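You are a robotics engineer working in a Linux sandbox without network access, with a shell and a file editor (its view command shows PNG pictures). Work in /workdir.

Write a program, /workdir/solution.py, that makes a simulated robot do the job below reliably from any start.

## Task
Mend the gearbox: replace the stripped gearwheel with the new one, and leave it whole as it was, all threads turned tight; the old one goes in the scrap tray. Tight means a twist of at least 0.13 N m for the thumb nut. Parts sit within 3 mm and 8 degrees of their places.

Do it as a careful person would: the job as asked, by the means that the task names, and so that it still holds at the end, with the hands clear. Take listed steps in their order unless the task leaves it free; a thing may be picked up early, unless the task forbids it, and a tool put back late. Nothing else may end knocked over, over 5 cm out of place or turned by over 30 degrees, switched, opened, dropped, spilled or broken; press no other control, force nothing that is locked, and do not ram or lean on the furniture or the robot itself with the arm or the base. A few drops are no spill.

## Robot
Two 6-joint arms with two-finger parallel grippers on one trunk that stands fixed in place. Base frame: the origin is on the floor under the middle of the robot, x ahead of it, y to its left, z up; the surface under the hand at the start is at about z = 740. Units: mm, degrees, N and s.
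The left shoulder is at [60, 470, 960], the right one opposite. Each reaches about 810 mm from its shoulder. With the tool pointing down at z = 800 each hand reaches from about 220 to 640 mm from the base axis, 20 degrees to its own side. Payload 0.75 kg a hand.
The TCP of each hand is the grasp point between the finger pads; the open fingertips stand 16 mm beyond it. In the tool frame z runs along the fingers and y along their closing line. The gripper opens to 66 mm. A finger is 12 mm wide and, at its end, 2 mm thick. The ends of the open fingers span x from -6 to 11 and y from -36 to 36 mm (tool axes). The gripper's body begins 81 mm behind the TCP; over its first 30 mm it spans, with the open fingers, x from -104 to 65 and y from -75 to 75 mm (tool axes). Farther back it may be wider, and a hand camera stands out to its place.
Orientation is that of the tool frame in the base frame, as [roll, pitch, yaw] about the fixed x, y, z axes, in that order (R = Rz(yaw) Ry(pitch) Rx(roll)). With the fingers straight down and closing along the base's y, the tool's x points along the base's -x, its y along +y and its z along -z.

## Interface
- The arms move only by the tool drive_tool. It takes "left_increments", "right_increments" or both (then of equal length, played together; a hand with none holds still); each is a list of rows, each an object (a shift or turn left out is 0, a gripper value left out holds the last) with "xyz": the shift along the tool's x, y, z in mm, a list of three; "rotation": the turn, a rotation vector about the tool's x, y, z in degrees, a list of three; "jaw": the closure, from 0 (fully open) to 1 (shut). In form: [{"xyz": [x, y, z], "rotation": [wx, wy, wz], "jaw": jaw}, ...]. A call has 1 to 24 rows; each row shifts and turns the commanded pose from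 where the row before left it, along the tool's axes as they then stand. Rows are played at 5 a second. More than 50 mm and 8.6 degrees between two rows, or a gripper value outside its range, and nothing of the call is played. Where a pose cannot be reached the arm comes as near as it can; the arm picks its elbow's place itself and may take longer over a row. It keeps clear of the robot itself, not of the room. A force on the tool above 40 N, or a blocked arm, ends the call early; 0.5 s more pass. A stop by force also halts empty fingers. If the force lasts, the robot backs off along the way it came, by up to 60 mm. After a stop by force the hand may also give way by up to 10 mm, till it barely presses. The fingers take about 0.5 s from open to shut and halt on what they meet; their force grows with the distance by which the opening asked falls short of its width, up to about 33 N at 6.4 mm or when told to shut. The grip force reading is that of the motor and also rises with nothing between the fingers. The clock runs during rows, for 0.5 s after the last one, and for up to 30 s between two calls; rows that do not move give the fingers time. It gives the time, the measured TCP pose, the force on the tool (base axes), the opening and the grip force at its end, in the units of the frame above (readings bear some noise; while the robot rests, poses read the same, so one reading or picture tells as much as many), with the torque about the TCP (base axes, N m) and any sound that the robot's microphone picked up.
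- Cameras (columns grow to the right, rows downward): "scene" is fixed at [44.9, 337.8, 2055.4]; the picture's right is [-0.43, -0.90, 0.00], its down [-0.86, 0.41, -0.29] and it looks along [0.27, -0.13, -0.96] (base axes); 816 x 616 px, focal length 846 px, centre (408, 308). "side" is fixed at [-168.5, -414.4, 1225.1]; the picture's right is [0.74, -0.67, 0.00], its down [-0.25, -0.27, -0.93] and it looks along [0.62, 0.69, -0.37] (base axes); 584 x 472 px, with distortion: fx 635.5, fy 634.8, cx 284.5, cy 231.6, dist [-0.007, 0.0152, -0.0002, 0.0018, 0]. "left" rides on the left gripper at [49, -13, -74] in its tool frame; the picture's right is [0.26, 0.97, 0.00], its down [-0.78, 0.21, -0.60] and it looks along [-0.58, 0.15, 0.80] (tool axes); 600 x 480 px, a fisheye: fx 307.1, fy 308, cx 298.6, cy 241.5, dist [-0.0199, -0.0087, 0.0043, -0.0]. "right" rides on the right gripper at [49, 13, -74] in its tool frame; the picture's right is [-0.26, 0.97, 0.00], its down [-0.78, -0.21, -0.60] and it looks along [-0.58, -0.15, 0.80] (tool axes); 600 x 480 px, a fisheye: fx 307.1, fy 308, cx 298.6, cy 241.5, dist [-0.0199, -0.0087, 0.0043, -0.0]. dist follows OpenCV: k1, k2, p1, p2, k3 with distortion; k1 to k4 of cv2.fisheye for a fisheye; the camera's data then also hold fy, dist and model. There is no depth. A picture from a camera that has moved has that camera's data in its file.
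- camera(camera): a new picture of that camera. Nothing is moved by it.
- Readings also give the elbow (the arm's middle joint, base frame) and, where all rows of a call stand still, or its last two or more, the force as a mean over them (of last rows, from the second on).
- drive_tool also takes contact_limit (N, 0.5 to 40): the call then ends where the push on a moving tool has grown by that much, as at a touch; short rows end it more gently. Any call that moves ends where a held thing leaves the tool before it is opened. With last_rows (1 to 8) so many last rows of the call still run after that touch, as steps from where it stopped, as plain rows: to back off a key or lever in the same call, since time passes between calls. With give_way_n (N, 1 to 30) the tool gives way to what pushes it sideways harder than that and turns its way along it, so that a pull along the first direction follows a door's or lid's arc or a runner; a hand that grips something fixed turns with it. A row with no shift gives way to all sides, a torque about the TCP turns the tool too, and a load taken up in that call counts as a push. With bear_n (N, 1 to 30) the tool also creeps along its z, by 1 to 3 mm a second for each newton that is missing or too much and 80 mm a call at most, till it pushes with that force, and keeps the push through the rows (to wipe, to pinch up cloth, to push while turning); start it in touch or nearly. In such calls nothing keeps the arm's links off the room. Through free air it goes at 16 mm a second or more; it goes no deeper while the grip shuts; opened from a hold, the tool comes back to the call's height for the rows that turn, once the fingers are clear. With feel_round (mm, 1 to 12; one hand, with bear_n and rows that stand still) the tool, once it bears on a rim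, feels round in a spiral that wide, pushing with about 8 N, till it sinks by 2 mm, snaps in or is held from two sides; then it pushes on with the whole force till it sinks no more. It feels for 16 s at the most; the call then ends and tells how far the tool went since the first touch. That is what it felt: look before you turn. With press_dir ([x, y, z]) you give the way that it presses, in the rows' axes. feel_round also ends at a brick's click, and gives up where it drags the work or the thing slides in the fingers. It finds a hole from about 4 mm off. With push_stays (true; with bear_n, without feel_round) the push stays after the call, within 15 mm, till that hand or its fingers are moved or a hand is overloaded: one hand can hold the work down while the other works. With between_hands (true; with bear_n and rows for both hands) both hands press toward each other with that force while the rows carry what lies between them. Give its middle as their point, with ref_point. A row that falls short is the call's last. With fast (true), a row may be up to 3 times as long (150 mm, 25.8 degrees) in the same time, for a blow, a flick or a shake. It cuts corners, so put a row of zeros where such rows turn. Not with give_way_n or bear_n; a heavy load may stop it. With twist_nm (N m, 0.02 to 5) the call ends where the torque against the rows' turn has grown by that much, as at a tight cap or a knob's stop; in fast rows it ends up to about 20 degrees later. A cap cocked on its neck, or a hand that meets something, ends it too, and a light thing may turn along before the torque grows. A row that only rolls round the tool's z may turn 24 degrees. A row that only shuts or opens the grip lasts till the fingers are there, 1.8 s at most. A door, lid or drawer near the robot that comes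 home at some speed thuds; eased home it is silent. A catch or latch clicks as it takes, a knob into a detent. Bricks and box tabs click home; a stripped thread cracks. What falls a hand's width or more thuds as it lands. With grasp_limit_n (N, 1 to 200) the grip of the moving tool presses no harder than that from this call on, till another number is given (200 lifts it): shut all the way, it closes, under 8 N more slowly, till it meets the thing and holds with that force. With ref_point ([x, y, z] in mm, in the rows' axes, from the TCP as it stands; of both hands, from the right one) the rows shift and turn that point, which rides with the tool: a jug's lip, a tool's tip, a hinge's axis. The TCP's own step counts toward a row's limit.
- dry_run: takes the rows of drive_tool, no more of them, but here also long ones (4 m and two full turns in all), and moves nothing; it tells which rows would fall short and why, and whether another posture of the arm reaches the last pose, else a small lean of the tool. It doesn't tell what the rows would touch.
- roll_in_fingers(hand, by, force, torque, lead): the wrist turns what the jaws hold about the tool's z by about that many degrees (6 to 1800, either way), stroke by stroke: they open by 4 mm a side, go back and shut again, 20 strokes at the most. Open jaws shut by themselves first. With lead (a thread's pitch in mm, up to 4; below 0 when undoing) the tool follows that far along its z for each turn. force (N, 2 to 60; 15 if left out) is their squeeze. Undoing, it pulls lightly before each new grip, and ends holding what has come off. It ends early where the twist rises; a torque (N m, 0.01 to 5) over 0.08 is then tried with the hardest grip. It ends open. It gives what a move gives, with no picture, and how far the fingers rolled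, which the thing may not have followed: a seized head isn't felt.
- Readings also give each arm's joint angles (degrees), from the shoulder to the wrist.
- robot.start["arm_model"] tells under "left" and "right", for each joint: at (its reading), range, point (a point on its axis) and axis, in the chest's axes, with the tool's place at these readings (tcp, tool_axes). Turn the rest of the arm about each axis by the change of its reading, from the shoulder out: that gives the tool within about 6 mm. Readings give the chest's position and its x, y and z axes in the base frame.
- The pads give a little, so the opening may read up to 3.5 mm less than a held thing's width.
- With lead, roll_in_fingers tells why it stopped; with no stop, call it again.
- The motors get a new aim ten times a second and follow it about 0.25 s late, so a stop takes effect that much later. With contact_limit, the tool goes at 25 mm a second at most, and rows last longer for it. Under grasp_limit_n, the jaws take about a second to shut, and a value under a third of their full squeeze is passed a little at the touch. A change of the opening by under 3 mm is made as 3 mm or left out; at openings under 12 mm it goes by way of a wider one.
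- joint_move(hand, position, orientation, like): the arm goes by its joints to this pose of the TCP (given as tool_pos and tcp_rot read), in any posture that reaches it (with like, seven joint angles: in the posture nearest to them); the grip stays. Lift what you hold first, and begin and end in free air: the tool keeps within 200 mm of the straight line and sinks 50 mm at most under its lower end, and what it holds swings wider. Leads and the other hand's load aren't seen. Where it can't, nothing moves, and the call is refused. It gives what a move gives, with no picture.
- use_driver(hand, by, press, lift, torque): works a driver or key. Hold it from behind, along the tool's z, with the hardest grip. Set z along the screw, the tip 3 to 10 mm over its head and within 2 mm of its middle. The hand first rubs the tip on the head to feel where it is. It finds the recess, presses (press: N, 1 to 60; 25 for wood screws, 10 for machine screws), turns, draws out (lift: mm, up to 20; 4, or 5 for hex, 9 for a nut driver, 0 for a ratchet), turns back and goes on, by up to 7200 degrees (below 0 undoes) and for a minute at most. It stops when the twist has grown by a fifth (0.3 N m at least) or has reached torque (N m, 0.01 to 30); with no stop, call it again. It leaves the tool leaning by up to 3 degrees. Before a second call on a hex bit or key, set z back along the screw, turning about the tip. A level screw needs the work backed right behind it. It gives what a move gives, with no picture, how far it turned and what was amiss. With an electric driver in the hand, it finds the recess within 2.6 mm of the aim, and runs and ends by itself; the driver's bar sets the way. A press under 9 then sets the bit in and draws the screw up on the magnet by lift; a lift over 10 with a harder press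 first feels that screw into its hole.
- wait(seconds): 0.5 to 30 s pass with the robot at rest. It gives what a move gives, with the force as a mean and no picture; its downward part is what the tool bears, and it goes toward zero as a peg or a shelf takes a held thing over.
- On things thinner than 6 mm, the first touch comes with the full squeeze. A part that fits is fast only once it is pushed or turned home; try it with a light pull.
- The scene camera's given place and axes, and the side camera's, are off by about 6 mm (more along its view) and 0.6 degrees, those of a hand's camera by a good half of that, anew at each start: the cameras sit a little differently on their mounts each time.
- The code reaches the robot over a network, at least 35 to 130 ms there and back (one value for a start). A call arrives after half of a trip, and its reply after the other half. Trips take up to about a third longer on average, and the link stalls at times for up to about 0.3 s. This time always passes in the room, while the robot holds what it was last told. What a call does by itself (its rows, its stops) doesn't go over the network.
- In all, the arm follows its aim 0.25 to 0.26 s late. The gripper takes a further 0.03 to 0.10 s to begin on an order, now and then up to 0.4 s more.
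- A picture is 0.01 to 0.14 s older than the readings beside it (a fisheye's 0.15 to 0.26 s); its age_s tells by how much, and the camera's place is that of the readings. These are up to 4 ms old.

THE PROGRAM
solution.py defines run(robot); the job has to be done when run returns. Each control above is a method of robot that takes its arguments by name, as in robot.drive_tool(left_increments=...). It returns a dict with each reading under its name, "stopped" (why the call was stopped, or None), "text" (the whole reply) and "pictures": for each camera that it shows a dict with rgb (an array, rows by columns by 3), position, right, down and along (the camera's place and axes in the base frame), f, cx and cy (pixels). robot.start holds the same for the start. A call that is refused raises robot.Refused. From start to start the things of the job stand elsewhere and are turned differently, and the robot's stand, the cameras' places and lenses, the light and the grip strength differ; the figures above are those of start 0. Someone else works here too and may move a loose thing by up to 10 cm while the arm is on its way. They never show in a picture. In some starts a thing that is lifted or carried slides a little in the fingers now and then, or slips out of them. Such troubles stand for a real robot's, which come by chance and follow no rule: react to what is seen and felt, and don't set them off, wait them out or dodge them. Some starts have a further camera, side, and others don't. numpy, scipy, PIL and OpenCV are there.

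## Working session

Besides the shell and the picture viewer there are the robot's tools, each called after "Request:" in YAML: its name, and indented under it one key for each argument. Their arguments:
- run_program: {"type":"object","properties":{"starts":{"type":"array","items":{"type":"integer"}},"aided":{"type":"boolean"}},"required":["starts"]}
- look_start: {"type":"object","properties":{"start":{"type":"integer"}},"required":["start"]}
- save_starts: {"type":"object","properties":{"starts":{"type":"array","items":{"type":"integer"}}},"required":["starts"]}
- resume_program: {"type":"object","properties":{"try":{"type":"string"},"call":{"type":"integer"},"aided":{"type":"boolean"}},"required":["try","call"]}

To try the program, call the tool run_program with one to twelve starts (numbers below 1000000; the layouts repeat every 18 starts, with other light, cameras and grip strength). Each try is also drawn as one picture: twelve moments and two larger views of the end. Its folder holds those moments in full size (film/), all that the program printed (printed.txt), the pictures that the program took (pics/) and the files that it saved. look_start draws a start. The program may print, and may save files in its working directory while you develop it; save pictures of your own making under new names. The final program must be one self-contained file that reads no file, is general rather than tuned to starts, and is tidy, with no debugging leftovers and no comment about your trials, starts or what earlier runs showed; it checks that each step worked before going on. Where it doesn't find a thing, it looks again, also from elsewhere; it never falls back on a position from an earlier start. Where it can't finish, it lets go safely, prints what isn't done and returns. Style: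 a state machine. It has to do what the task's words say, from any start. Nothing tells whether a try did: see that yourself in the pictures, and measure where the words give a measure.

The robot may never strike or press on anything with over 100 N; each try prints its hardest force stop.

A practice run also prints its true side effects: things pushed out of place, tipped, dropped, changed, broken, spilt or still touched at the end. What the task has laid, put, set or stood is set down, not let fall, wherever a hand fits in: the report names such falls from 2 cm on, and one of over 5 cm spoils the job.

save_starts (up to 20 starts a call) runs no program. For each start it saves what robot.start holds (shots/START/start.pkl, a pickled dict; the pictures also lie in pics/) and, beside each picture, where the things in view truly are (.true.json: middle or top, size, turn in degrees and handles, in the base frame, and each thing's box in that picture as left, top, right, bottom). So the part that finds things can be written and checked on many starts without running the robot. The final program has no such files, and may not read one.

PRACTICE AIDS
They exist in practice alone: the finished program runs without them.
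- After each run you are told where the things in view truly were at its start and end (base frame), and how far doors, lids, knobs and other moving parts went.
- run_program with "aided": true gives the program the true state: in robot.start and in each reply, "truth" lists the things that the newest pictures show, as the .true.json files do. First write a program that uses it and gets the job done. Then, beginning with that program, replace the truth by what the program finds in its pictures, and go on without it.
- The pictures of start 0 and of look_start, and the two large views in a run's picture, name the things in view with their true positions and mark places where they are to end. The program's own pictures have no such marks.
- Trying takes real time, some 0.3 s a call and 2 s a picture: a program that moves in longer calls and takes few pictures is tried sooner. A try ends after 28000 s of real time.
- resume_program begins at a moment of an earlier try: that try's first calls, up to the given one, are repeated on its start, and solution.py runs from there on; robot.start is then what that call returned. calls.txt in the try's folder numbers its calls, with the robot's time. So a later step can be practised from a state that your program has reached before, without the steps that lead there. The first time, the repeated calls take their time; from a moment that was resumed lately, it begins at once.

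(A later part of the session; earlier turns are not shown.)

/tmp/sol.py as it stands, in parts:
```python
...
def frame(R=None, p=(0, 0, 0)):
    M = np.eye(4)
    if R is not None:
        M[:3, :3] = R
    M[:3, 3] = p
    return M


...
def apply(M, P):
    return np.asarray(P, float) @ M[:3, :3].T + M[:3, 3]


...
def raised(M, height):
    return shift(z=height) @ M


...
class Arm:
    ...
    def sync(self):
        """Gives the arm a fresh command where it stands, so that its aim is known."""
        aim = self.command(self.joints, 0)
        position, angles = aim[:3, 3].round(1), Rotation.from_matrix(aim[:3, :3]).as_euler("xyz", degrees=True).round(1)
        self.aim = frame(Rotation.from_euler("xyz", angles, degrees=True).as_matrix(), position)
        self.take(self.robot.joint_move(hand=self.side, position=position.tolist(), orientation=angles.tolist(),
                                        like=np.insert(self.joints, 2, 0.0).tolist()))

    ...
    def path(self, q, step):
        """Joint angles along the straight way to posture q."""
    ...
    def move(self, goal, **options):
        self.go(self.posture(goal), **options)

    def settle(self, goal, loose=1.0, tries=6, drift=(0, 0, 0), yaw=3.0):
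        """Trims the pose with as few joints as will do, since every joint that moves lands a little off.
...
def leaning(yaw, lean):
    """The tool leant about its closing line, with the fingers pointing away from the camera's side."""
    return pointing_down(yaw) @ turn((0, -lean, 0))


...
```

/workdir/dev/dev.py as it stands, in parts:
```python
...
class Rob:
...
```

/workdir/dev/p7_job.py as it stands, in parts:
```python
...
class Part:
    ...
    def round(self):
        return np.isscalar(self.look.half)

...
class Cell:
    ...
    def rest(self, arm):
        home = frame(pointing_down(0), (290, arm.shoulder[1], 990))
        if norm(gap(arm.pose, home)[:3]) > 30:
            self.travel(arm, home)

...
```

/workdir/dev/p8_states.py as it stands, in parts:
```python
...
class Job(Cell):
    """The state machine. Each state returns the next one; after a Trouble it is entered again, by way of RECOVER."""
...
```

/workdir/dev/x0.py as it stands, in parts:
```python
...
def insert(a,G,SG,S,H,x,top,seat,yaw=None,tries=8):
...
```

```bash
cd /workdir/dev; cat p8_states.py; cat dev.py stub.py devlog.py
```

```text
from p7_job import *
# ------------------------------------------------------------------ the job

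STROKE = 330.0
STROKE_RISE = THREAD_PITCH * STROKE / 360
SEATED, TIGHT_ENOUGH, TIGHT = 0.07, 0.17, 0.21  # N m
TRIES = 8


class State(Enum):
    GET_READY = "getting ready"
    SURVEY = "finding the gearbox, the new gearwheel and the scrap tray"
    DRAW_NEAR = "drawing the gearbox within reach"
    REMOVE_NUTS = "taking the thumb nuts off"
    REMOVE_BAR = "taking the bearing bar off"
    SCRAP_GEAR = "putting the stripped gearwheel in the scrap tray"
    FIT_GEAR = "fitting the new gearwheel"
    FIT_BAR = "fitting the bearing bar"
    FIT_NUTS = "screwing the thumb nuts tight"
    INSPECT = "checking the mended gearbox"
    PUT_BACK = "putting the gearbox back"
    RECOVER = "getting clear"
    GIVE_UP = "giving up"
    DONE = "done"


class Job(Cell):
    """The state machine. Each state returns the next one; after a Trouble it is entered again, by way of RECOVER."""

    def __init__(self, robot):
        super().__init__(robot)
        self.state = self.step = State.GET_READY
        self.troubles = Counter()
        self.home = None
        self.tight = set()

    def run(self):
        while self.state is not State.DONE:
            if self.state not in (State.RECOVER, State.GIVE_UP):
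                self.step = self.state
            self.checkpoint()  # dev
            try:
                self.state = getattr(self, self.state.name.lower())()
            except (Trouble, self.robot.Refused) as trouble:
                print(f"While {self.state.value}: {trouble}.")
                note("TROUBLE", trouble)
                self.troubles[self.step] += 1
                self.step = getattr(trouble, "go_back", None) or self.step
                self.state = State.RECOVER if max(self.troubles.values()) < TRIES else State.GIVE_UP

    # ---- states

    def get_ready(self):
        for arm in (self.left, self.right):
            arm.sync()
            self.rest(arm)
            arm.calibrate()
        return State.SURVEY

    def survey(self):
        arm = self.left
        for picture in self.overviews():
            self.board = self.best(self.board, picture, BOARD_LOOK, (420, 0), 400, 0.55)
            if self.board is not None:
                centre = self.board[:3, 3]
                self.box = self.best(self.box, picture, GEARBOX_LOOK, centre, 220, 0.8)
                self.tray = self.best(self.tray, picture, TRAY_LOOK, centre, 380, 0.7)
                self.new_gear.pose = self.best(self.new_gear.pose, picture, NEW_GEAR_LOOK, centre, 380, 0.85)
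            if all(pose is not None for pose in (self.box, self.tray, self.new_gear.pose)):
                break
        else:
            raise Trouble("not everything is in sight")
        rough = self.box
        picture = self.find_gearbox(arm)
        error = shift(*gap(rough, self.box)[:2])
        if norm(error[:3, 3]) < 40:
            self.board, self.tray, self.new_gear.pose = error @ self.board, error @ self.tray, error @ self.new_gear.pose
        ring = [(PIN_X + 20 * np.cos(a), y * np.sin(a), 70) for a in np.radians(range(50, 131, 10)) for y in (20, -20)]
        ochre = [np.nansum(log_colours(picture, apply(self.box @ frame(rot_z(end)), [ring])) @ YELLOW) for end in (0, 180)]
        note("ochre", ochre)
        self.box = self.home = self.box @ frame(rot_z(180 * np.argmax(ochre)))
        self.survey_table(arm)
        if self.choose_parking(self.bar) < 2:
            raise Trouble("there is no room on the table")
        return State.DRAW_NEAR

    def draw_near(self):
        gear = self.new_gear
        target = self.working_place()
        note("work place", gap(self.box, target)[[0, 1, 5]])
        here, self.box = self.box, target
        cost, _, lean = self.choose_grasp(self.left, gear, gear.pose)
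        self.box = here
        in_the_way = self.swept_clearance(target, gear.pose[None, :3, 3]) < gear.radius + 12
        if self.left.load or lean or cost > 20 or in_the_way:
            self.park(self.left, gear)
        if norm(gap(self.box, target)) > 8:
            self.slide_gearbox(target)
            if self.overreach(self.box) > 12:
                raise Trouble("the gearbox is still out of reach")
        return State.REMOVE_NUTS

    def remove_nuts(self):
        for part in self.nuts:
            if part.mounted:
                self.unscrew(part)
            if not part.put_away:
                self.park(self.left, part)
                part.put_away = True
        return State.REMOVE_BAR

    def remove_bar(self):
        self.park(self.left, self.bar)
        return State.SCRAP_GEAR

    def scrap_gear(self):
        gear, box = self.old_gear, self.box
        arm = next((arm for arm in (self.left, self.right) if arm.load), None) or self.scrap_arm()
        try:
            self.pick_up(arm, gear)
            self.find_tray(arm)
            centre = apply(self.tray, (0, 0, TRAY_FLOOR))
            nearer = np.clip(arm.reach(centre) - 600, 0, 10) * unit((arm.shoulder - centre) * (1, 1, 0))
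            self.set_down(arm, gear, centre + nearer, tray=False)
            seen = self.spot(self.find_tray(arm), gear, 60)
        finally:
            if arm is self.right:
                self.box = box  # the two arms disagree by more than the gearbox has moved
        note("   in tray", seen is not None and apply(inv(self.tray), seen[:3, 3]))
        if seen is None or np.abs(apply(inv(self.tray), seen[:3, 3])[:2]).max() > 30:
            raise Trouble("the stripped gearwheel does not lie in the tray")
        return State.FIT_GEAR

    def fit_gear(self):
        self.fit(self.new_gear)
        return State.FIT_BAR

    def fit_bar(self):
        self.fit(self.bar)
        return State.FIT_NUTS

    def fit_nuts(self):
        for part in reversed(self.nuts):
            if part not in self.tight:
                self.fit(part)
                self.screw_down(part)
                self.tighten(part)
                self.tight.add(part)
        return State.INSPECT

    def inspect(self):
        arm = self.left
        self.find_gearbox(arm)
        for part in self.nuts:
            self.travel(arm, view_pose(arm, self.place_of(part)[:3, 3], 60), opening=FULL_OPENING)
            height, score = self.height_on_gearbox(self.fix(arm), part, 1.5)
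            if height > 3 or score < GOOD_FIT - 0.15:
                self.tight.discard(part)
                raise Trouble(f"the {part.name} is not down on the bar", State.FIT_NUTS)
        return State.PUT_BACK

    def put_back(self):
        for _ in range(3):
            off = gap(self.box, self.home)
            note("   off home", off)
            if norm(off[:2]) < 18 and abs(off[5]) < 10:
                break
            self.slide_gearbox(self.home)
        else:
            raise Trouble("the gearbox does not go back to its place")
        for arm in (self.left, self.right):
            self.rest(arm)
        print("The gearbox is mended, and the stripped gearwheel lies in the scrap tray.")
        return State.DONE

    def recover(self):
        """Raises the hands, each either open or holding a part, and learns what has become of a lost part."""
        for arm in (self.left, self.right):
            part, start = arm.load, arm.pose
            if part and arm.opening < part.width - 5:
                self.lose(arm)
            if not arm.load:
                arm.relax()
                arm.open(arm.opening + 16)
            if start[2, 3] < TRAVEL_HEIGHT - 12:
                arm.move(raised(start, min(30, TRAVEL_HEIGHT - start[2, 3])), step=5, learn=False)
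            if part and not arm.load and norm(gap(part.pose, self.seat_of(part))[:2]) < 30:
                self.look_on_pins(self.find_gearbox(arm, part), part)
        return self.step

    def give_up(self):
        for arm in (self.left, self.right):
            with suppress(Trouble, self.robot.Refused):
                if arm.load and arm.opening > arm.load.width - 5:
                    self.choose_parking(arm.load)
                    point = arm.load.parking if arm is self.left else apply(self.tray, (0, 0, TRAY_FLOOR))
                    self.set_down(arm, arm.load, point, tray=arm is self.left)
            with suppress(Trouble, self.robot.Refused):
                if not arm.load:
                    arm.open(arm.opening + 16)
                self.rest(arm)
        steps = list(State)
        print("Not done:", "; ".join(step.value for step in steps[steps.index(self.step):steps.index(State.RECOVER)]) + ".")
        return State.DONE

    # ---- the survey

    def overviews(self):
        for arm in (self.left, self.right):
            self.rest(arm)
        for picture in self.scene_pictures():
            snap("scene", picture)
            yield picture
        for arm in (self.left, self.right):
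            self.make_way(arm)
            centre = (400, 0) if self.board is None else self.board[:2, 3]
            yield from self.pictures_around(arm, (centre[0], centre[1] + 0.2 * arm.shoulder[1], BOARD_TOP), 260)

    @staticmethod
    def best(known, picture, look, centre, radius, least):
        if known is not None:
            return known
        found = find_shapes(picture, look, np.asarray(centre, float), radius, BOARD_TOP, least)
        note("   survey", look.half, [(round(s, 2), M[:2, 3]) for s, M in found[:2]])
        return found[0][1] if found else None

    def find_tray(self, arm):
        for picture in self.pictures_around(arm, self.tray[:3, 3], 190):
            snap("tray", picture, arm)
            found = self.best(None, picture, TRAY_LOOK, self.tray[:3, 3], 200, 0.6)
            if found is not None:
                self.tray = found
                return picture
        raise Trouble("the scrap tray cannot be found")

    # ---- the place to work at

    def scrap_arm(self):
        """The left arm does all the work, except that the right one serves a tray which is beyond its reach."""
        left, right = (arm.reach(self.tray[:3, 3]) for arm in (self.left, self.right))
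        return self.left if left < max(right, LEANING_REACH + 25) else self.right

    def overreach(self, box):
        """By how much a gearbox at this pose lies too far from the arms that are to work on it."""
        studs = max(self.left.reach(apply(box, (x, 0, 0))) for x in (-STUD_X, STUD_X))
        pin = self.scrap_arm().reach(apply(box, (PIN_X, 0, 0)))
        return max(0.0, studs - EASY_REACH) + 0.5 * max(0.0, pin - LEANING_REACH)

    def swept_clearance(self, target, points):
        foot, way = gearbox_solids(False, False, {})[:1], gap(self.box, target)
        return clearance(points * (1, 1, 0), [(foot, moved(self.box, way * t)) for t in (0.25, 0.5, 0.75, 1)])

    def working_place(self):
        """The nearest pose on the board at which the gearbox is within easy reach."""
        if self.overreach(self.box) < 6:
            return self.box
        corners = [(x, y, 0) for x in (-78, 78) for y in (-36, 36)]
        tray = apply(self.tray, TRAY_SOLIDS[0].rim[::4, :3])
        places = []
        for x, y, yaw in itertools.product(range(-160, 161, 10), range(-160, 161, 10), range(-30, 31, 10)):
            pose = moved(self.box, np.array((x, y, 0, 0, 0, yaw), float))
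            if (np.abs(apply(inv(self.board) @ pose, corners)[:, :2]) < np.array(BOARD_LOOK.half) - 6).all():
                places.append((np.hypot(x, y) + abs(yaw) + 8 * self.overreach(pose), pose))
        places.sort(key=lambda place: place[0])
        return next((pose for _, pose in places if self.swept_clearance(pose, tray) > 10), self.box)

    # ---- fitting parts

    def fit(self, part):
        arm = self.left
        if arm.load is part and self.check_hold(arm):
            self.find_gearbox(arm)
        elif arm.load is part:
            self.park(arm, part)
        if not part.in_place:
            self.pick_up(arm, part)
            self.mount(arm, part)

    def lose(self, arm):
        part = arm.load
        last = arm.pose @ part.in_hand
        part.pose = levelled(last, self.floor_at(last[:3, 3]))
        arm.load = part.in_hand = None
        note("   LOST", part.name, last[:3, 3])

    def grip_nut(self, part, twist, squeeze):
        """Grips a nut on its stud, on the wrist's axis and with the wrist turned by `twist` from its middle."""
        arm = self.left

        def grasp():
            top = apply(self.place_of(part), (0, 0, part.pinch_height + PINCH[2]))
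            return frame(pointing_down(arm.bearing(top) + twist), top)

        turn_back = wrap(yaw_of(arm.pose) - arm.bearing(arm.pose[:3, 3])) - twist
        if norm(gap(arm.pose, grasp())[:3]) > 8:
            self.find_gearbox(arm)
            self.travel(arm, raised(grasp(), 25), opening=42)
            self.fix(arm)
            arm.move(grasp(), step=8)
        else:
            arm.relax()
            arm.open(42)
            arm.spin(turn_back)
        height, score = self.height_on_gearbox(self.fix(arm), part, 1.5)
        if score < GOOD_FIT - 0.1:
            raise Trouble(f"the {part.name} is not on its stud")
        part.rise = max(0.0, height)
        arm.settle(grasp(), loose=1.3, tries=4)
        arm.shut(squeeze)
        if abs(arm.opening - part.width) > 3:
            raise Trouble(f"the fingers have missed the {part.name}")

    def unscrew(self, part):
        """Turns a nut till both the count of its turns and its seen height say that it is free, and lifts it."""
        arm = self.left
        for _ in range(12):
            self.grip_nut(part, -STROKE / 2, HARDEST_GRIP if part.rise < 0.5 else part.squeeze)
            arm.spin(-STROKE)
            part.turns_left += STROKE / 360
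            free = min(part.rise + STROKE_RISE, part.turns_left * THREAD_PITCH) > THREAD_LENGTH + 0.25
            part.rise = min(THREAD_LENGTH, part.rise + STROKE_RISE)
            note("   undone", part.rise, arm.torque)
            if free:
                return self.lift(arm, part)
        raise Trouble(f"the {part.name} does not come off")

    def turn_until(self, twist, step, farthest):
        """Turns the gripped nut on in steps till it resists with this twist. Gives the greatest twist felt."""
        felt = [0.0]
        while len(felt) * step <= farthest and felt[-1] < twist:
            self.left.spin(step)
            felt.append(self.left.felt_twist())
        note("   felt", step, np.array(felt[1:]), np.array(self.left.roll_samples[1 - len(felt):]).T)
        return max(felt)

    def screw_down(self, part):
        """Runs a nut down in whole strokes while it cannot yet be seated, then feels its way to the seat."""
        for _ in range(12):
            free_run = part.turns_left > STROKE / 360 + 0.3
            self.grip_nut(part, STROKE / 2, part.squeeze if free_run else HARDEST_GRIP)
            part.turns_left -= STROKE / 360
            if free_run:
                self.left.spin(STROKE, sink=1)
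            elif self.turn_until(SEATED, 12, STROKE) >= SEATED:
                return
            part.rise = max(0.0, part.rise - STROKE_RISE)
        raise Trouble(f"the {part.name} does not come down on the bar")

    def tighten(self, part):
        """Tightens a seated nut in short strokes. The fingers close across the bar, so that it stays between them."""
        arm, greatest = self.left, 0.0
        for stroke in range(5):
            across = heading(self.box[:3, 0]) + 20 - arm.bearing(self.place_of(part)[:3, 3])
            self.grip_nut(part, wrap(across, 180), HARDEST_GRIP)
            if part.rise > 3:
                raise Trouble(f"the {part.name} binds above the bar")
            greatest = max(greatest, self.turn_until(TIGHT, 3, 48))
            if greatest >= (TIGHT if stroke < 2 else TIGHT_ENOUGH):
                return self.let_go(arm, part, 16)
        raise Trouble(f"the {part.name} does not get tight")


def run(robot):
    Job(robot).run()
from p8_states import *
import devlog,pickle,os,time,glob
class Rob:
    def __init__(s,r,n=0): s.r=r;s.n=n;s.start=r.start;s.Refused=r.Refused;s.clock=0
    def __getattr__(s,k):
        f=getattr(s.r,k)
        def g(**kw):
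            s.n+=1;x=f(**kw);s.clock=x.get('clock',s.clock)
            t=[l for l in x['text'].split('\n') if 'sound' in l.lower() or 'heard' in l.lower()]
            if t or x.get('stopped'): note('  !!',s.n,s.clock,x.get('stopped'),t);print('!!',s.n,x.get('stopped'),t)
            return x
        return g
def truth(job,*names):
    T=job.robot.camera(camera='scene').get('truth',[])
    note('  TRUE',[(t['name'],t['centre'],t['yaw'],t['tilt']) for t in T if t['name'] in names])
def checkpoint(job,tag=None):
    r=job.robot;tag=tag or job.state.name
    note('==',tag,'call',r.n,'clock',r.clock)
    if job.state.name=='RECOVER': truth(job,'thumb nut','gearbox bed','bearing bar','gearwheel','stripped gearwheel','scrap tray')
    job.robot=job.left.robot=job.right.robot=None
    pickle.dump((job,r.n,[k for k in r.start['pictures']]),open('ck_%04d_%s.pkl'%(r.n,tag),'wb'))
    job.robot=job.left.robot=job.right.robot=r
    if job.state.name in STOP: raise SystemExit('stop')
Job.checkpoint=checkpoint
STOP=[]
def start(robot,stop=()):
    STOP[:]=stop
    job=Job(Rob(robot))
    try: job.run()
    except SystemExit as e: print('EXIT',e)
def restore(robot,run,call):
    job,n,cams=pickle.load(open(glob.glob('/workdir/runs/%s*/ck_%04d_*.pkl'%(run,call))[0],'rb'))
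    r=Rob(robot,n);r.start=dict(robot.start,pictures=dict.fromkeys(cams));job.robot=job.left.robot=job.right.robot=r
    return job
def resume(robot,run,call,stop=()):
    STOP[:]=stop
    try: restore(robot,run,call).run()
    except SystemExit as e: print('EXIT',e)
# ---- deliberate drops, to practise recovery
def dropper(p,names=None,limit=2,seed=None):
    rng=np.random.default_rng(seed);orig=Arm.drive;st=dict(n=0)
    def drive(arm,rows,**o):
        part=arm.load
        if part and len(rows)>4 and st['n']<limit and (names is None or any(n in part.name for n in names)) and rng.random()<p*len(rows)/10:
            st['n']+=1;k=int(rng.integers(1,len(rows)))
            orig(arm,rows[:k],**o)
            orig(arm,[{'jaw':jaw_for(part.width+8)},{}]);orig(arm,[{'jaw':1.0},{}])
            T=arm.robot.camera(camera='scene').get('truth',[])
            note('DROP',part.name,'from',(arm.pose@part.in_hand)[:3,3],[(t['name'],t['centre'],t['tilt']) for t in T if 'centre' in t and t['name'] in('thumb nut','gearbox bed','bearing bar','gearwheel','stripped gearwheel')])
            if arm.opening<part.width-5: raise Trouble('dropped on purpose')
            return orig(arm,rows[k:],**o)
        return orig(arm,rows,**o)
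    Arm.drive=drive
import sys;sys.path.insert(0,'/workdir/dev')
import dev
def run(robot): dev.start(robot)
import numpy as np,pickle,os
np.set_printoptions(precision=2,suppress=True,linewidth=200)
STATE=dict(n=0,on=True,keep=True)
def note(*a):
    if STATE['on']:
        with open('log.txt','a') as f: print(*['%.2f'%x if isinstance(x,(float,np.floating)) else x for x in a],file=f)
def snap(tag,picture,arm=None,**kw):
    if not STATE['keep']: return
    import cv2
    STATE['n']+=1;os.makedirs('shots',exist_ok=True);p=picture
    d=dict(tag=tag,png=cv2.imencode('.png',p.rgb)[1],focal=p.focal,centre=p.centre,dist=p.dist,fisheye=p.fisheye,pose=p.pose,**kw)
    if arm is not None: d.update(mount=arm.mount,opening=arm.opening,read=arm.read,joints=arm.joints,offsets=arm.offsets.copy(),side=arm.side)
    pickle.dump(d,open('shots/%03d_%s.pkl'%(STATE['n'],tag),'wb'))
def record(arm,before,q,ways,step,learn):
    with open('moves.pkl','ab') as f: pickle.dump(dict(side=arm.side,before=before,q=q,after=arm.joints,way=ways[-1],n=len(ways),step=step,learn=learn,edge=arm.breakaway.copy(),load=arm.load and arm.load.name,reach=arm.reach(arm.read[:3,3]),err=(arm.read-arm.forward(q)[0])[:3,3]),f)
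```

```bash
cd /workdir/dev; cat pick.py view.py | head -80; python pick.py 037_start57:66:0 037_start57:73:0; ls /workdir/runs | tail -30
```

```text
from view import *
# python pick.py run:idx[:half] ...   crops around the fitted body
ims=[]
for a in sys.argv[1:]:
    r,i,*h=a.split(':');f=files(r)[int(i)-1];p,d=shot(f);h=int(h[0]) if h else 60
    if h:
        u=np.clip(p.project(apply(d['M'],(0,0,7))),(h,h),(600-h,480-h)).astype(int);box=(u[0]-h,u[1]-h,u[0]+h,u[1]+h)
    else: box=(60,0,540,480)
    ims.append(zoom(p,(),box,360,a))
sheet(ims,4)
from p8_states import *
import glob,sys,pickle
def shot(f):
    d=pickle.load(open(f,'rb'))
    p=Picture(dict(rgb=cv2.imdecode(d['png'],1),f=d['focal'][0],fy=d['focal'][1],cx=d['centre'][0],cy=d['centre'][1],model='fisheye' if d['fisheye'] else '',dist=d['dist'],right=d['pose'][:3,0],down=d['pose'][:3,1],along=d['pose'][:3,2],position=d['pose'][:3,3]))
    if 'mount' in d: mask_fingers(p,d['mount'],d['opening'])
    return p,d
def zoom(p,bodies=(),box=None,w=480,label=''):
    box=box or (0,0,p.width,p.height);k=w/(box[2]-box[0])
    im=cv2.resize(p.rgb[box[1]:box[3],box[0]:box[2]],None,fx=k,fy=k,interpolation=cv2.INTER_CUBIC)
    for i,(S,M) in enumerate(bodies):
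        rows=seen_outline(p,S,M,[b for j,b in enumerate(bodies) if j!=i]);u=outline_pixels(p,rows,M)[0]
        for x in u[p.shows(u)]: cv2.circle(im,tuple(np.round(((x-box[:2]+.5)*k-.5)*8).astype(int)),5,[(0,255,0),(255,0,255),(0,255,255)][i%3],-1,cv2.LINE_AA,3)
    cv2.putText(im,label,(4,16),0,.5,(255,255,255),1);return im
def sheet(ims,n=3,f='/tmp/a.png'):
    h=max(i.shape[0] for i in ims);ims=[np.pad(i,((0,h-i.shape[0]),(0,0),(0,0))) for i in ims];n=min(n,len(ims))
    ims=ims+[ims[0]*0]*(-len(ims)%n)
    cv2.imwrite(f,np.vstack([np.hstack(ims[i:i+n]) for i in range(0,len(ims),n)])[...,::-1])
def files(run): return sorted(glob.glob('/workdir/runs/%s/shots/*.pkl'%(run if '_' in run else run+'*')))
if __name__=='__main__':
    fs=files(sys.argv[1])
    if len(sys.argv)<3:print(' '.join(f.split('/')[-1][:-4] for f in fs))
    else:
        box=eval(sys.argv[3]) if len(sys.argv)>3 else None;ims=[]
        for i in eval(sys.argv[2]):
            f=fs[i-1 if i>0 else i];p,d=shot(f)
            ims.append(zoom(p,[(d['S'],d['M'])]+list(d.get('others',[])) if 'M' in d else (),box,label=f.split('/')[-1][:-4]))
        sheet(ims)
033_start52
033_start53
033_start54
034_start47
034_start52
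035_start52
036_start0
036_start1
036_start10
036_start11
036_start2
036_start3
036_start4
036_start5
036_start6
036_start7
036_start8
036_start9
037_start55
037_start56
037_start57
037_start58
037_start59
037_start60
037_start61
037_start62
037_start63
037_start64
037_start65
037_start66
```

View /tmp/a.png

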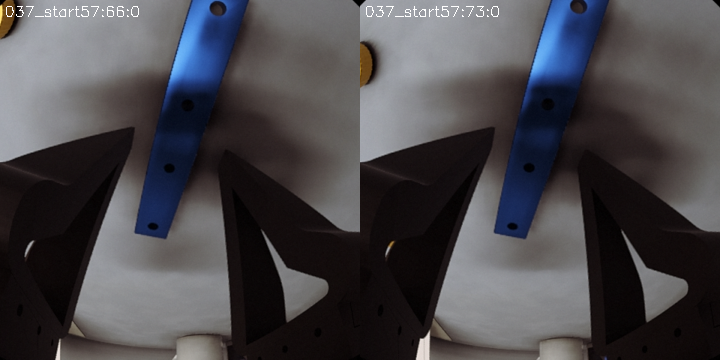

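```bash
cd /workdir/runs; grep -l LOST */log.txt; for f in $(grep -l LOST */log.txt | grep -v ^036); do echo "=== $f"; grep -B7 -A5 LOST $f | cut -c1-220; done 2>/dev/null | head -150; grep -l "slipped\|leaves\|left the" */printed.txt
```

```text
028_start1/log.txt
028_start14/log.txt
031_start1/log.txt
036_start0/log.txt
036_start1/log.txt
036_start10/log.txt
036_start11/log.txt
036_start2/log.txt
036_start3/log.txt
036_start5/log.txt
036_start6/log.txt
036_start7/log.txt
036_start8/log.txt
036_start9/log.txt
037_start57/log.txt
037_start60/log.txt
=== 028_start1/log.txt
   LIFTED bearing bar -1.08 0.89 [ 3.32  0.04  0.37 -0.34 -3.76  0.05]
   held 0.84 chg [-0.04 -0.52 -0.39 -0.41  0.62 -0.01] at [ 1.18 -0.09 16.09] 21.30
parking bearing bar [360. 364. 740.] 31.00
  !! 217 397.80 stopped in row 5 (left hand): the held thing left the tool; the commanded pose is now the measured one ['heard: thud']
TROUBLE the left arm was stopped: stopped in row 5 (left hand): the held thing left the tool; the commanded pose is now the measured one
== RECOVER call 218 clock 398.60
  TRUE [('gearbox bed', [333.0, 58.0, 799.0], -64.0, 0), ('gearwheel', [483.0, 403.0, 748.0], -86.0, 0), ('bearing bar', [362.0, 347.0, 745.0], 3.0, 0), ('thumb nut', [428.0, 453.0, 747.0], -111.0, 0), ('thumb nut', [352
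   LOST bearing bar [360.2  364.   799.93]
== REMOVE_BAR call 224 clock 405.10
   spot bearing bar 0.80 [   0.14    1.29   -5.36    0.88    0.09 -178.99]
   grasp cost 0.52
   closer 0.87 [-2.84 -2.06  3.27  0.39  1.36 -0.83]
   closer 0.86 [ 0.79 -1.29  0.07  0.11  0.    0.03]
--
   closer 0.88 [-1.53 -1.19  2.99  0.3   1.78 -0.69]
   closer 0.87 [-0.07 -0.77  0.3   0.6  -0.02 -0.11]
   grasp bearing bar 11.94 0 [ 0.1   0.09 -0.37  0.12  0.21 -0.03]
  !! 718 1086.70 stopped in row 7 (left hand): the held thing left the tool; the commanded pose is now the measured one []
TROUBLE the left arm was stopped: stopped in row 7 (left hand): the held thing left the tool; the commanded pose is now the measured one
== RECOVER call 719 clock 1087.50
  TRUE [('gearbox bed', [334.0, 57.0, 799.0], -64.0, 0), ('gearwheel', [341.0, 42.0, 817.0], -52.0, 0), ('bearing bar', [369.0, 337.0, 745.0], 17.0, 0), ('thumb nut', [428.0, 453.0, 747.0], -111.0, 0), ('thumb nut', [352
   LOST bearing bar [360.3  363.39 750.1 ]
== FIT_BAR call 725 clock 1094.10
   spot bearing bar 0.78 [  5.33 -10.25  -5.     0.11  -0.7    0.35]
   grasp cost 0.97
   closer 0.07 [ -4.16 -13.86  -4.11   0.1    0.2   -2.75]
TROUBLE the bearing bar is not where it was
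=== 028_start14/log.txt
   LIFTED bearing bar -2.41 0.88 [ 2.19  0.48  0.11  0.79 -1.85  0.03]
   held 0.83 chg [ 0.34 -0.05 -0.7   0.91  0.44 -0.14] at [ 1.79 -0.1  17.74] 21.10
parking bearing bar [372.  435.9 740. ] 33.65
  !! 164 303.70 stopped in row 7 (left hand): the held thing left the tool; the commanded pose is now the measured one ['heard: thud']
TROUBLE the left arm was stopped: stopped in row 7 (left hand): the held thing left the tool; the commanded pose is now the measured one
== RECOVER call 165 clock 304.40
  TRUE [('gearbox bed', [358.0, 112.0, 799.0], -76.0, 0), ('gearwheel', [478.0, 287.0, 757.0], 34.0, 0), ('bearing bar', [370.0, 228.0, 754.0], -49.0, 0), ('thumb nut', [491.0, 431.0, 747.0], -155.0, 0), ('thumb nut', [3
   LOST bearing bar [363.8  267.37 880.02]
== REMOVE_BAR call 170 clock 308.20
   spot bearing bar 0.81 [  4.36 -44.35   1.85  -0.42   0.49 171.28]
   grasp cost 11.21
   closer 0.82 [ 2.   -0.66 -2.27  1.21 -0.71  0.06]
   closer 0.83 [-1.   -0.89  0.47  0.32 -0.32 -0.08]
=== 031_start1/log.txt
   score 0.74
      fix [-0.21  0.26  0.27] box [-1.85  0.77 -0.05] tool [  1.76   0.09 113.7 ]
   grasp bearing bar -61.42 0 [-0.15 -0.41  1.23 -0.03 -0.02  0.07]
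  !! 206 378.30 stopped in row 13 (left hand): the held thing left the tool; the commanded pose is now the measured one []
TROUBLE the left arm was stopped: stopped in row 13 (left hand): the held thing left the tool; the commanded pose is now the measured one
== RECOVER call 207 clock 379.10
  TRUE [('gearbox bed', [331.0, 63.0, 799.0], -63.0, 0), ('gearwheel', [436.0, 366.0, 748.0], -84.0, 0), ('bearing bar', [331.0, 62.0, 831.0], -62.0, 0), ('thumb nut', [445.0, 453.0, 747.0], -104.0, 0), ('thumb nut', [34
   LOST bearing bar [339.18  77.62 861.51]
   find box 0.61
   find box 0.61
   find box 0.66
      fix [0.9  0.36 0.22] box [-1.76  4.46  0.22] tool [-83.91  47.07 191.11]
   height bearing bar 1.33 0.66
=== 037_start57/log.txt
   closer 0.83 [ 0.25 -0.25  0.01  0.04 -0.04 -0.04]
   grasp bearing bar -11.41 0 [ 0.59 -0.73  0.28 -0.13 -0.07 -0.12]
   held 0.80 chg [-0.07 -0.22 -0.16 -0.09 -0.22  0.15] at [ 1.86  0.09 17.22] 21.10
  !! 276 489.80 stopped in row 5 (left hand): the held thing left the tool; the commanded pose is now the measured one []
TROUBLE the left arm was stopped: stopped in row 5 (left hand): the held thing left the tool; the commanded pose is now the measured one
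== RECOVER call 277 clock 490.60
  TRUE [('gearbox bed', [328.0, 68.0, 799.0], -81.0, 0), ('gearwheel', [331.0, 51.0, 817.0], 160.0, 0), ('bearing bar', [345.0, 348.0, 745.0], -12.0, 180), ('thumb nut', [412.0, 296.0, 747.0], -134.0, 0), ('thumb nut', [
   LOST bearing bar [365.7  412.42 877.4 ]
== FIT_BAR call 282 clock 494.70
   spot bearing bar 0.83 [ -9.67 -61.17  -1.99   0.84  -0.23  -1.1 ]
   grasp cost 9.05
   closer 0.09 [ -9.79 -10.07  -3.67   0.23   0.33  -2.97]
TROUBLE the bearing bar is not where it was
=== 037_start60/log.txt
   grasp new gearwheel -65.79 0 [-0.43  0.62 -1.19  0.2   0.18 -0.32]
   held 0.77 chg [-0.01  1.48 -0.19 -0.35  0.24  0.  ] at [ 0.51 -0.06 15.81] 48.10
parking new gearwheel [500. 428. 740.] 35.47
  !! 40 59.80 stopped in row 5 (left hand): the held thing left the tool; the commanded pose is now the measured one ['heard: thud']
TROUBLE the left arm was stopped: stopped in row 5 (left hand): the held thing left the tool; the commanded pose is now the measured one
== RECOVER call 41 clock 60.60
  TRUE [('gearbox bed', [466.0, 35.0, 799.0], -96.0, 0), ('gearwheel', [408.0, 177.0, 757.0], -4.0, 0), ('bearing bar', [466.0, 35.0, 831.0], -96.0, 0), ('thumb nut', [472.0, 97.0, 843.0], -96.0, 0), ('thumb nut', [459.0
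   LOST new gearwheel [408.59 194.24 882.78]
== DRAW_NEAR call 46 clock 64.60
work place [-50.  40. -30.]
   slanted 0.73 0.74 1.74
   spot new gearwheel 0.73 [ -5.48 -18.21   2.05   0.17   0.25 -23.49]
   grasp cost 2.25
022_start6/printed.txt
026_start0/printed.txt
028_start1/printed.txt
028_start14/printed.txt
028_start6/printed.txt
031_start1/printed.txt
036_start5/printed.txt
036_start6/printed.txt
036_start8/printed.txt
037_start57/printed.txt
037_start60/printed.txt
```

```bash
cd /workdir; ls shots | head -30; python - <<'E'
import cv2,glob,numpy as np
ims=[]
for s in range(18):
    f=glob.glob(f'/workdir/shots/{s}/pics/*scene.png')
    if f:
        im=cv2.resize(cv2.imread(f[0]),(326,246));cv2.putText(im,str(s),(4,16),0,.6,(0,0,255),2);ims.append(im)
ims+= [ims[0]*0]*(-len(ims)%5)
cv2.imwrite('/tmp/a.png',np.vstack([np.hstack(ims[i:i+5]) for i in range(0,len(ims),5)]))
E
```

```text
0
1
10
11
12
13
14
15
16
17
2
3
4
5
6
7
8
9
```

View /tmp/a.png

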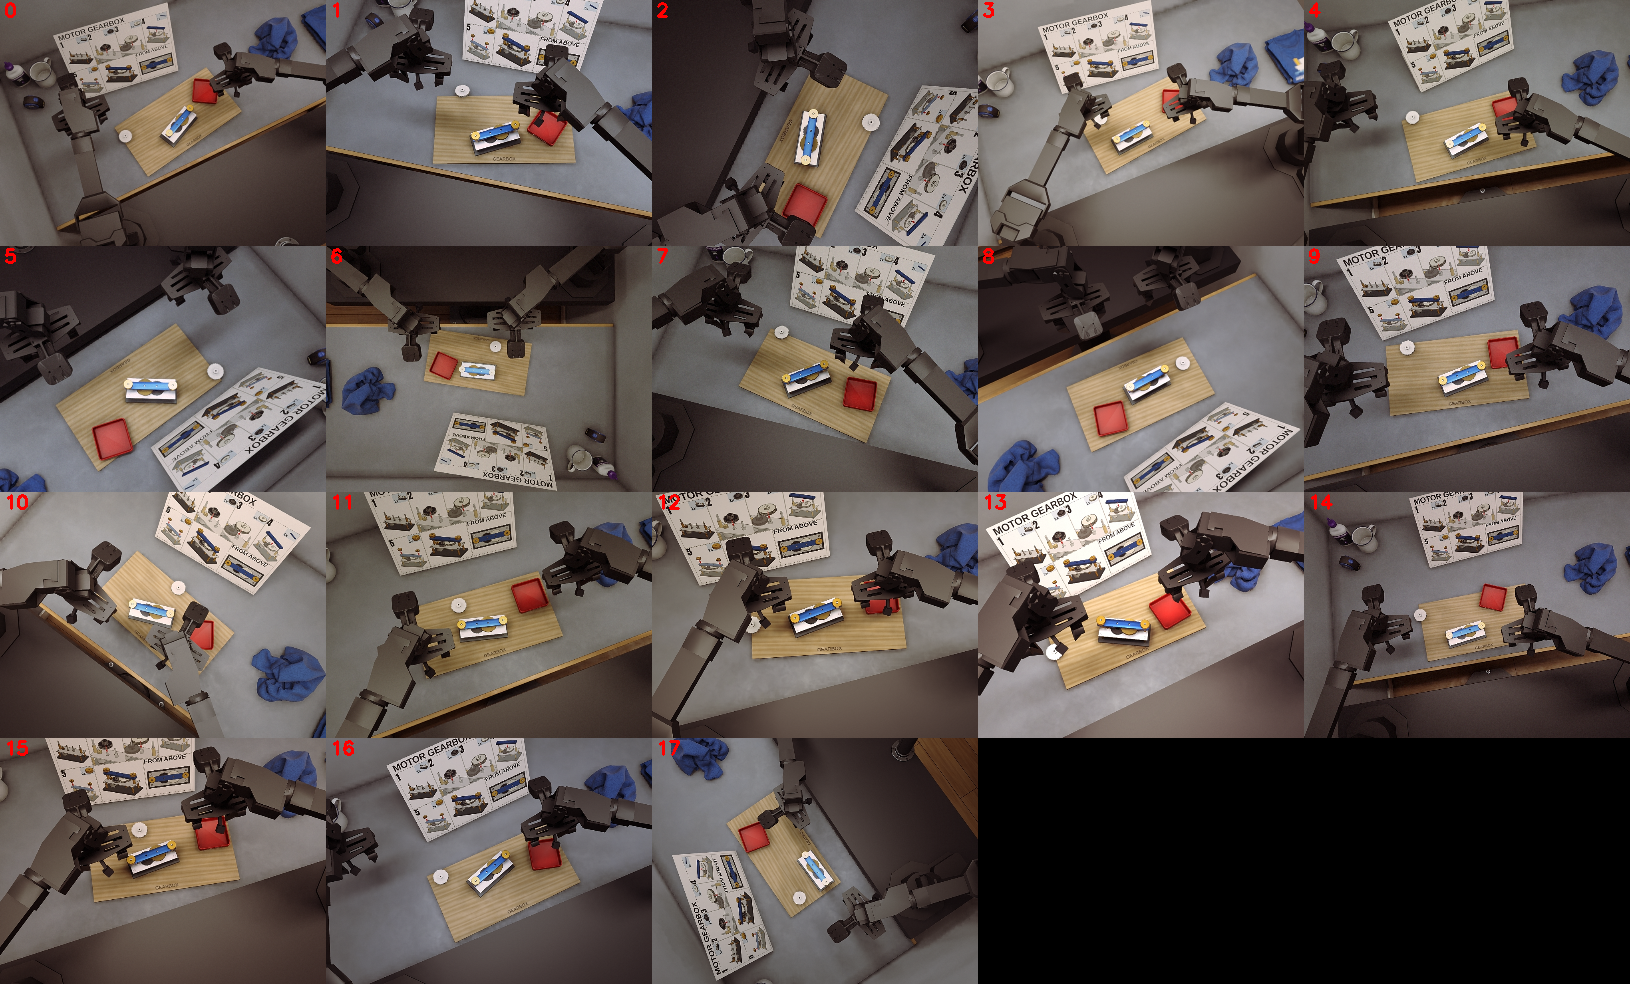

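View /workdir/start0/pics/000_side.png

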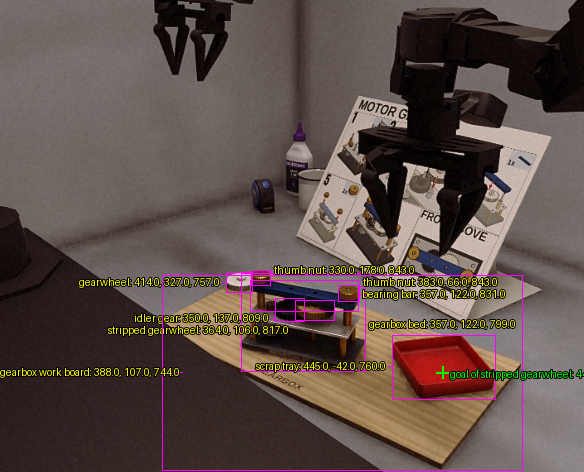

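```bash
cd /workdir; cat > solution.py <<'E'
import sys;sys.path.insert(0,'/workdir/dev')
import dev
from dev import *
def run(robot):
    job=Job(Rob(robot));arm=job.left
    for a in (job.left,job.right): a.sync();job.rest(a)
    P=np.array((330,450,740.))
    for yaw,lean in ((0,0),(90,-30),(90,-40),(90,-48),(90,-56),(90,0),(90,40),(90,50),(90,58),(90,66)):
        g=frame(leaning(yaw,lean),P-leaning(yaw,lean)@PINCH)
        arm.move(raised(g,70),opening=30);arm.settle(raised(g,70))
        print(yaw,lean,'joints',arm.joints,'err',gap(raised(g,70),arm.pose))
        for h in range(50,-16,-8):
            arm.move(raised(g,h),step=4,learn=False)
            z=apply(arm.pose,PINCH)[2]-740
            print('   ',h,round(z,1),gap(g,arm.pose)[3:],arm.reply['left_force'])
            if z-h>5: break
        robot.camera(camera='side')
        arm.move(raised(g,70))
    job.rest(arm)
E
```

```text
(no output)
```

Request:
run_program:
  starts: [0]
  aided: true

```text
start 0: the program crashed; ended at 30 s after 15 calls; force stops 1, the hardest at 41 N; side effects: none; picture: runs/038_start0/film.png
truly, at the start (base frame, mm): gearbox bed middle [357.0, 122.0, 799.0], turned -65.0 degrees; idler gear middle [350.0, 137.0, 809.0], turned -65.0 degrees; gearwheel middle [414.0, 327.0, 757.0], turned 135.0 degrees; bearing bar middle [357.0, 122.0, 831.0], turned -65.0 degrees; thumb nut middle [330.0, 178.0, 843.0], turned -65.0 degrees; thumb nut middle [383.0, 66.0, 843.0], turned -65.0 degrees; stripped gearwheel middle [364.0, 106.0, 817.0], turned -65.0 degrees; scrap top [445.0, -42.0, 753.0], turned 149.0 degrees; scrap tray middle [445.0, -42.0, 760.0], turned 149.0 degrees; gearbox work board middle [388.0, 107.0, 744.0], turned -81.0 degrees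; blue club t-shirt middle [514.0, -415.0, 775.0], its own corners (two of the hem, then the upper outer ends) [[539.0, -474.0, 741.0], [491.0, -424.0, 741.0], [525.0, -309.0, 741.0], [553.0, -390.0, 741.0]], the middle of its top edge [536.0, -399.0, 817.0], 17% lying open
truly, at the end (base frame, mm): gearbox bed middle [357.0, 122.0, 799.0], turned -65.0 degrees; idler gear middle [350.0, 137.0, 809.0], turned -65.0 degrees; gearwheel middle [414.0, 327.0, 757.0], turned 135.0 degrees; bearing bar middle [357.0, 122.0, 831.0], turned -65.0 degrees; thumb nut middle [330.0, 178.0, 843.0], turned -65.0 degrees; thumb nut middle [383.0, 66.0, 843.0], turned -65.0 degrees; stripped gearwheel middle [364.0, 106.0, 817.0], turned -65.0 degrees; scrap top [445.0, -42.0, 753.0], turned 149.0 degrees; blue club t-shirt middle [514.0, -415.0, 775.0], its own corners (two of the hem, then the upper outer ends) [[539.0, -474.0, 741.0], [491.0, -424.0, 741.0], [525.0, -309.0, 741.0], [553.0, -390.0, 741.0]], the middle of its top edge [536.0, -399.0, 817.0], 17% lying open; gearbox work board middle [388.0, 107.0, 744.0], turned -81.0 degrees; tape measure middle [700.0, 604.0, 773.0], turned -115.0 degrees; gearbox leaflet middle [704.0, 207.0, 873.0], turned -97.0 degrees
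0 0 joints [  4.29   4.39 136.19  -0.28  39.68   4.66] err [0.3 0.4 0.5 0.2 0.2 0.2]
    50 51.3 [-0.2 -0.2 -0. ] [1.9, 0.2, -1.4]
    42 43.6 [ 0.  -0.2  0.1] [-2.1, 1.2, 0.9]
    34 34.6 [-0.1 -0.3 -0. ] [0.8, -0.7, 0.8]
    26 26.6 [ 0.1 -0.1  0.1] [0.0, 0.5, -1.9]
    18 19.5 [-0.  -0.5 -0.1] [-2.3, -0.7, -0.3]
    10 11.2 [ 0.1 -0.3  0.2] [0.0, 0.1, 0.7]
    2 3.7 [-0.2 -0.4  0.2] [0.6, -0.1, 0.6]
!! 14 stopped in row 6 (left hand): the force on the tool passed its limit at 41 N (the readings are from after the stop); the commanded pose is now the measured one []
Traceback (most recent call last):
  File "solution.py", line 13, in run
    arm.move(raised(g,h),step=4,learn=False)
    ~~~~~~~~^^^^^^^^^^^^^^^^^^^^^^^^^^^^^^^^
  File "/workdir/dev/p3_arm.py", line 199, in move
    self.go(self.posture(goal), **options)
    ~~~~~~~^^^^^^^^^^^^^^^^^^^^^^^^^^^^^^^
  File "/workdir/dev/p3_arm.py", line 192, in go
    self.drive(rows)
    ~~~~~~~~~~^^^^^^
  File "/workdir/dev/p3_arm.py", line 156, in drive
    raise Trouble(f"the {self.side} arm was stopped: {stopped}")
p3_arm.Trouble: the left arm was stopped: stopped in row 6 (left hand): the force on the tool passed its limit at 41 N (the readings are from after the stop); the commanded pose is now the measured one
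```

```bash
cd /workdir; cat > solution.py <<'E'
import sys;sys.path.insert(0,'/workdir/dev')
import dev
from dev import *
def run(robot):
    job=Job(Rob(robot));arm=job.left
    for a in (job.left,job.right): a.sync();job.rest(a)
    P=np.array((400,470,740.))
    for yaw,lean in ((0,0),(90,-30),(90,-40),(90,-48),(90,-56),(90,0),(90,40),(90,50),(90,58),(90,66)):
        g=frame(leaning(yaw,lean),P-leaning(yaw,lean)@PINCH)
        arm.move(raised(g,70),opening=30);e=gap(raised(g,70),arm.pose);arm.settle(raised(g,70))
        print(yaw,lean,'joints',arm.joints,'err',e,gap(raised(g,70),arm.pose))
        try:
          for h in range(50,-16,-4):
            arm.move(raised(g,h),step=4,learn=False)
            z=apply(arm.pose,PINCH)[2]-740
            if z-h>3 or arm.reply['left_force'][2]>10: break
        except Trouble as t: print(t)
        print('   ',h,round(z,1),gap(g,arm.pose)[3:],arm.reply['left_force'],arm.reply['left_moment'])
        robot.camera(camera='side')
        arm.move(raised(g,70))
    job.rest(arm)
E
```

```text
(no output)
```

Request:
run_program:
  starts: [0]
  aided: true

```text
start 0: the program ran to its end; ended at 334 s after 197 calls; force stops 0; side effects: none; picture: runs/039_start0/film.png
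truly, at the start (base frame, mm): gearbox bed middle [357.0, 122.0, 799.0], turned -65.0 degrees; idler gear middle [350.0, 137.0, 809.0], turned -65.0 degrees; gearwheel middle [414.0, 327.0, 757.0], turned 135.0 degrees; bearing bar middle [357.0, 122.0, 831.0], turned -65.0 degrees; thumb nut middle [330.0, 178.0, 843.0], turned -65.0 degrees; thumb nut middle [383.0, 66.0, 843.0], turned -65.0 degrees; stripped gearwheel middle [364.0, 106.0, 817.0], turned -65.0 degrees; scrap top [445.0, -42.0, 753.0], turned 149.0 degrees; scrap tray middle [445.0, -42.0, 760.0], turned 149.0 degrees; gearbox work board middle [388.0, 107.0, 744.0], turned -81.0 degrees; blue club t-shirt middle [514.0, -415.0, 775.0], its own corners (two of the hem, then the upper outer ends) [[539.0, -474.0, 741.0], [491.0, -424.0, 741.0], [525.0, -309.0, 741.0], [553.0, -390.0, 741.0]], the middle of its top edge [536.0, -399.0, 817.0], 17% lying open
truly, at the end (base frame, mm): gearbox bed middle [357.0, 122.0, 799.0], turned -65.0 degrees; idler gear middle [350.0, 137.0, 809.0], turned -65.0 degrees; gearwheel middle [414.0, 327.0, 757.0], turned 135.0 degrees; bearing bar middle [357.0, 122.0, 831.0], turned -65.0 degrees; thumb nut middle [330.0, 178.0, 843.0], turned -65.0 degrees; thumb nut middle [383.0, 66.0, 843.0], turned -65.0 degrees; stripped gearwheel middle [364.0, 106.0, 817.0], turned -65.0 degrees; scrap top [445.0, -42.0, 753.0], turned 149.0 degrees; blue club t-shirt middle [514.0, -415.0, 775.0], its own corners (two of the hem, then the upper outer ends) [[539.0, -474.0, 741.0], [491.0, -424.0, 741.0], [525.0, -309.0, 741.0], [553.0, -390.0, 741.0]], the middle of its top edge [536.0, -399.0, 817.0], 17% lying open
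0 0 joints [  0.03  13.97 121.52   0.14  44.25  -0.22] err [ 0.7  0.3  1.1  0.1 -0.4  0.1] [ 0.5 -0.4  0.5 -0.1 -0.3 -0.1]
    -2 3.1 [-0.  -0.5 -0.3] [-8.1, 0.1, 17.8] [-0.36, 0.03, -0.02]
90 -30 joints [-17.07  20.42 118.46  33.94  56.18  49.21] err [ 1.1   1.38  0.77  0.2  -0.26 -0.05] [-0.1   0.48 -0.32  0.8   0.26 -0.75]
    -2 1.7 [ 0.2  -0.61 -0.15] [-4.0, 0.9, 6.8] [0.04, -0.16, 0.05]
90 -40 joints [-21.63  24.77 116.39  40.93  63.29  40.1 ] err [ 0.8   0.7   0.37  0.1  -0.15 -0.07] [-0.2   0.3   0.27  0.7  -0.16 -1.17]
    -6 -0.4 [-0.22 -1.14 -0.83] [-5.9, 0.9, 14.8] [-0.1, -0.2, 0.11]
90 -48 joints [-24.94  29.02 114.48  45.8   69.51  35.01] err [ 0.8   0.74 -0.22  0.4  -0.2  -0.08] [ 0.2   0.44  0.78  0.1   0.   -0.3 ]
    -2 3.6 [0.4  0.41 0.86] [-9.9, -4.0, 16.1] [2.05, -0.23, 0.76]
90 -56 joints [-27.02  33.6  111.98  48.64  75.57  31.02] err [ 0.9   0.18 -0.16  0.2  -0.23 -0.17] [ 0.2  -0.32 -0.16  0.6   0.05 -0.98]
    18 23.3 [ 0.5  -0.22  0.43] [-3.8, -2.6, 14.8] [2.04, -0.14, 0.52]
90 0 joints [ -0.19  14.15 121.25   0.06  44.99  89.72] err [ 2.7 -0.2 -0.1 -0.1 -0.4  0.3] [ 0.3  0.1  0.4  0.   0.4 -0. ]
    -2 3.8 [-0.2 -0.5 -0.1] [-8.5, -0.2, 17.5] [-0.21, -0.28, 0.01]
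90 40 joints [ 21.56  24.67 116.49 -41.34  63.24 139.63] err [-0.1  -0.73 -0.22 -0.2  -0.15  0.27] [ 0.4  -0.43 -0.22 -0.4  -0.16  0.77]
    -6 0.1 [ 0.31 -0.99  0.46] [-5.0, -0.5, 14.0] [0.08, -0.08, -0.02]
90 50 joints [ 25.32  29.93 113.91 -46.59  71.01 145.71] err [ 0.9  -0.47 -0.1  -0.1  -0.26  0.19] [ 0.5  -0.27  0.2  -0.2   0.06  0.48]
    -6 -1.1 [ 0.3  -0.64  0.13] [-6.8, 0.5, 10.8] [-0.06, -0.16, -0.13]
90 58 joints [ 27.67  34.53 111.59 -49.75  77.2  149.79] err [ 0.6  -1.03  0.33 -0.1  -0.05  0.22] [ 0.4  -0.43 -0.07 -0.3  -0.06  0.62]
    -6 -0.7 [-0.1  -0.05 -0.18] [-4.6, 0.6, 13.3] [-1.5, -0.1, -0.41]
90 66 joints [ 29.55  39.55 109.18 -52.88  83.53 153.13] err [ 0.7  -0.19 -0.8  -0.1  -0.08  0.22] [ 0.7  -0.09 -0.4   0.   -0.12  0.33]
    10 13.9 [-0.2  -0.04  0.11] [-3.3, 1.0, 10.6] [-1.23, 0.01, -0.35]
```

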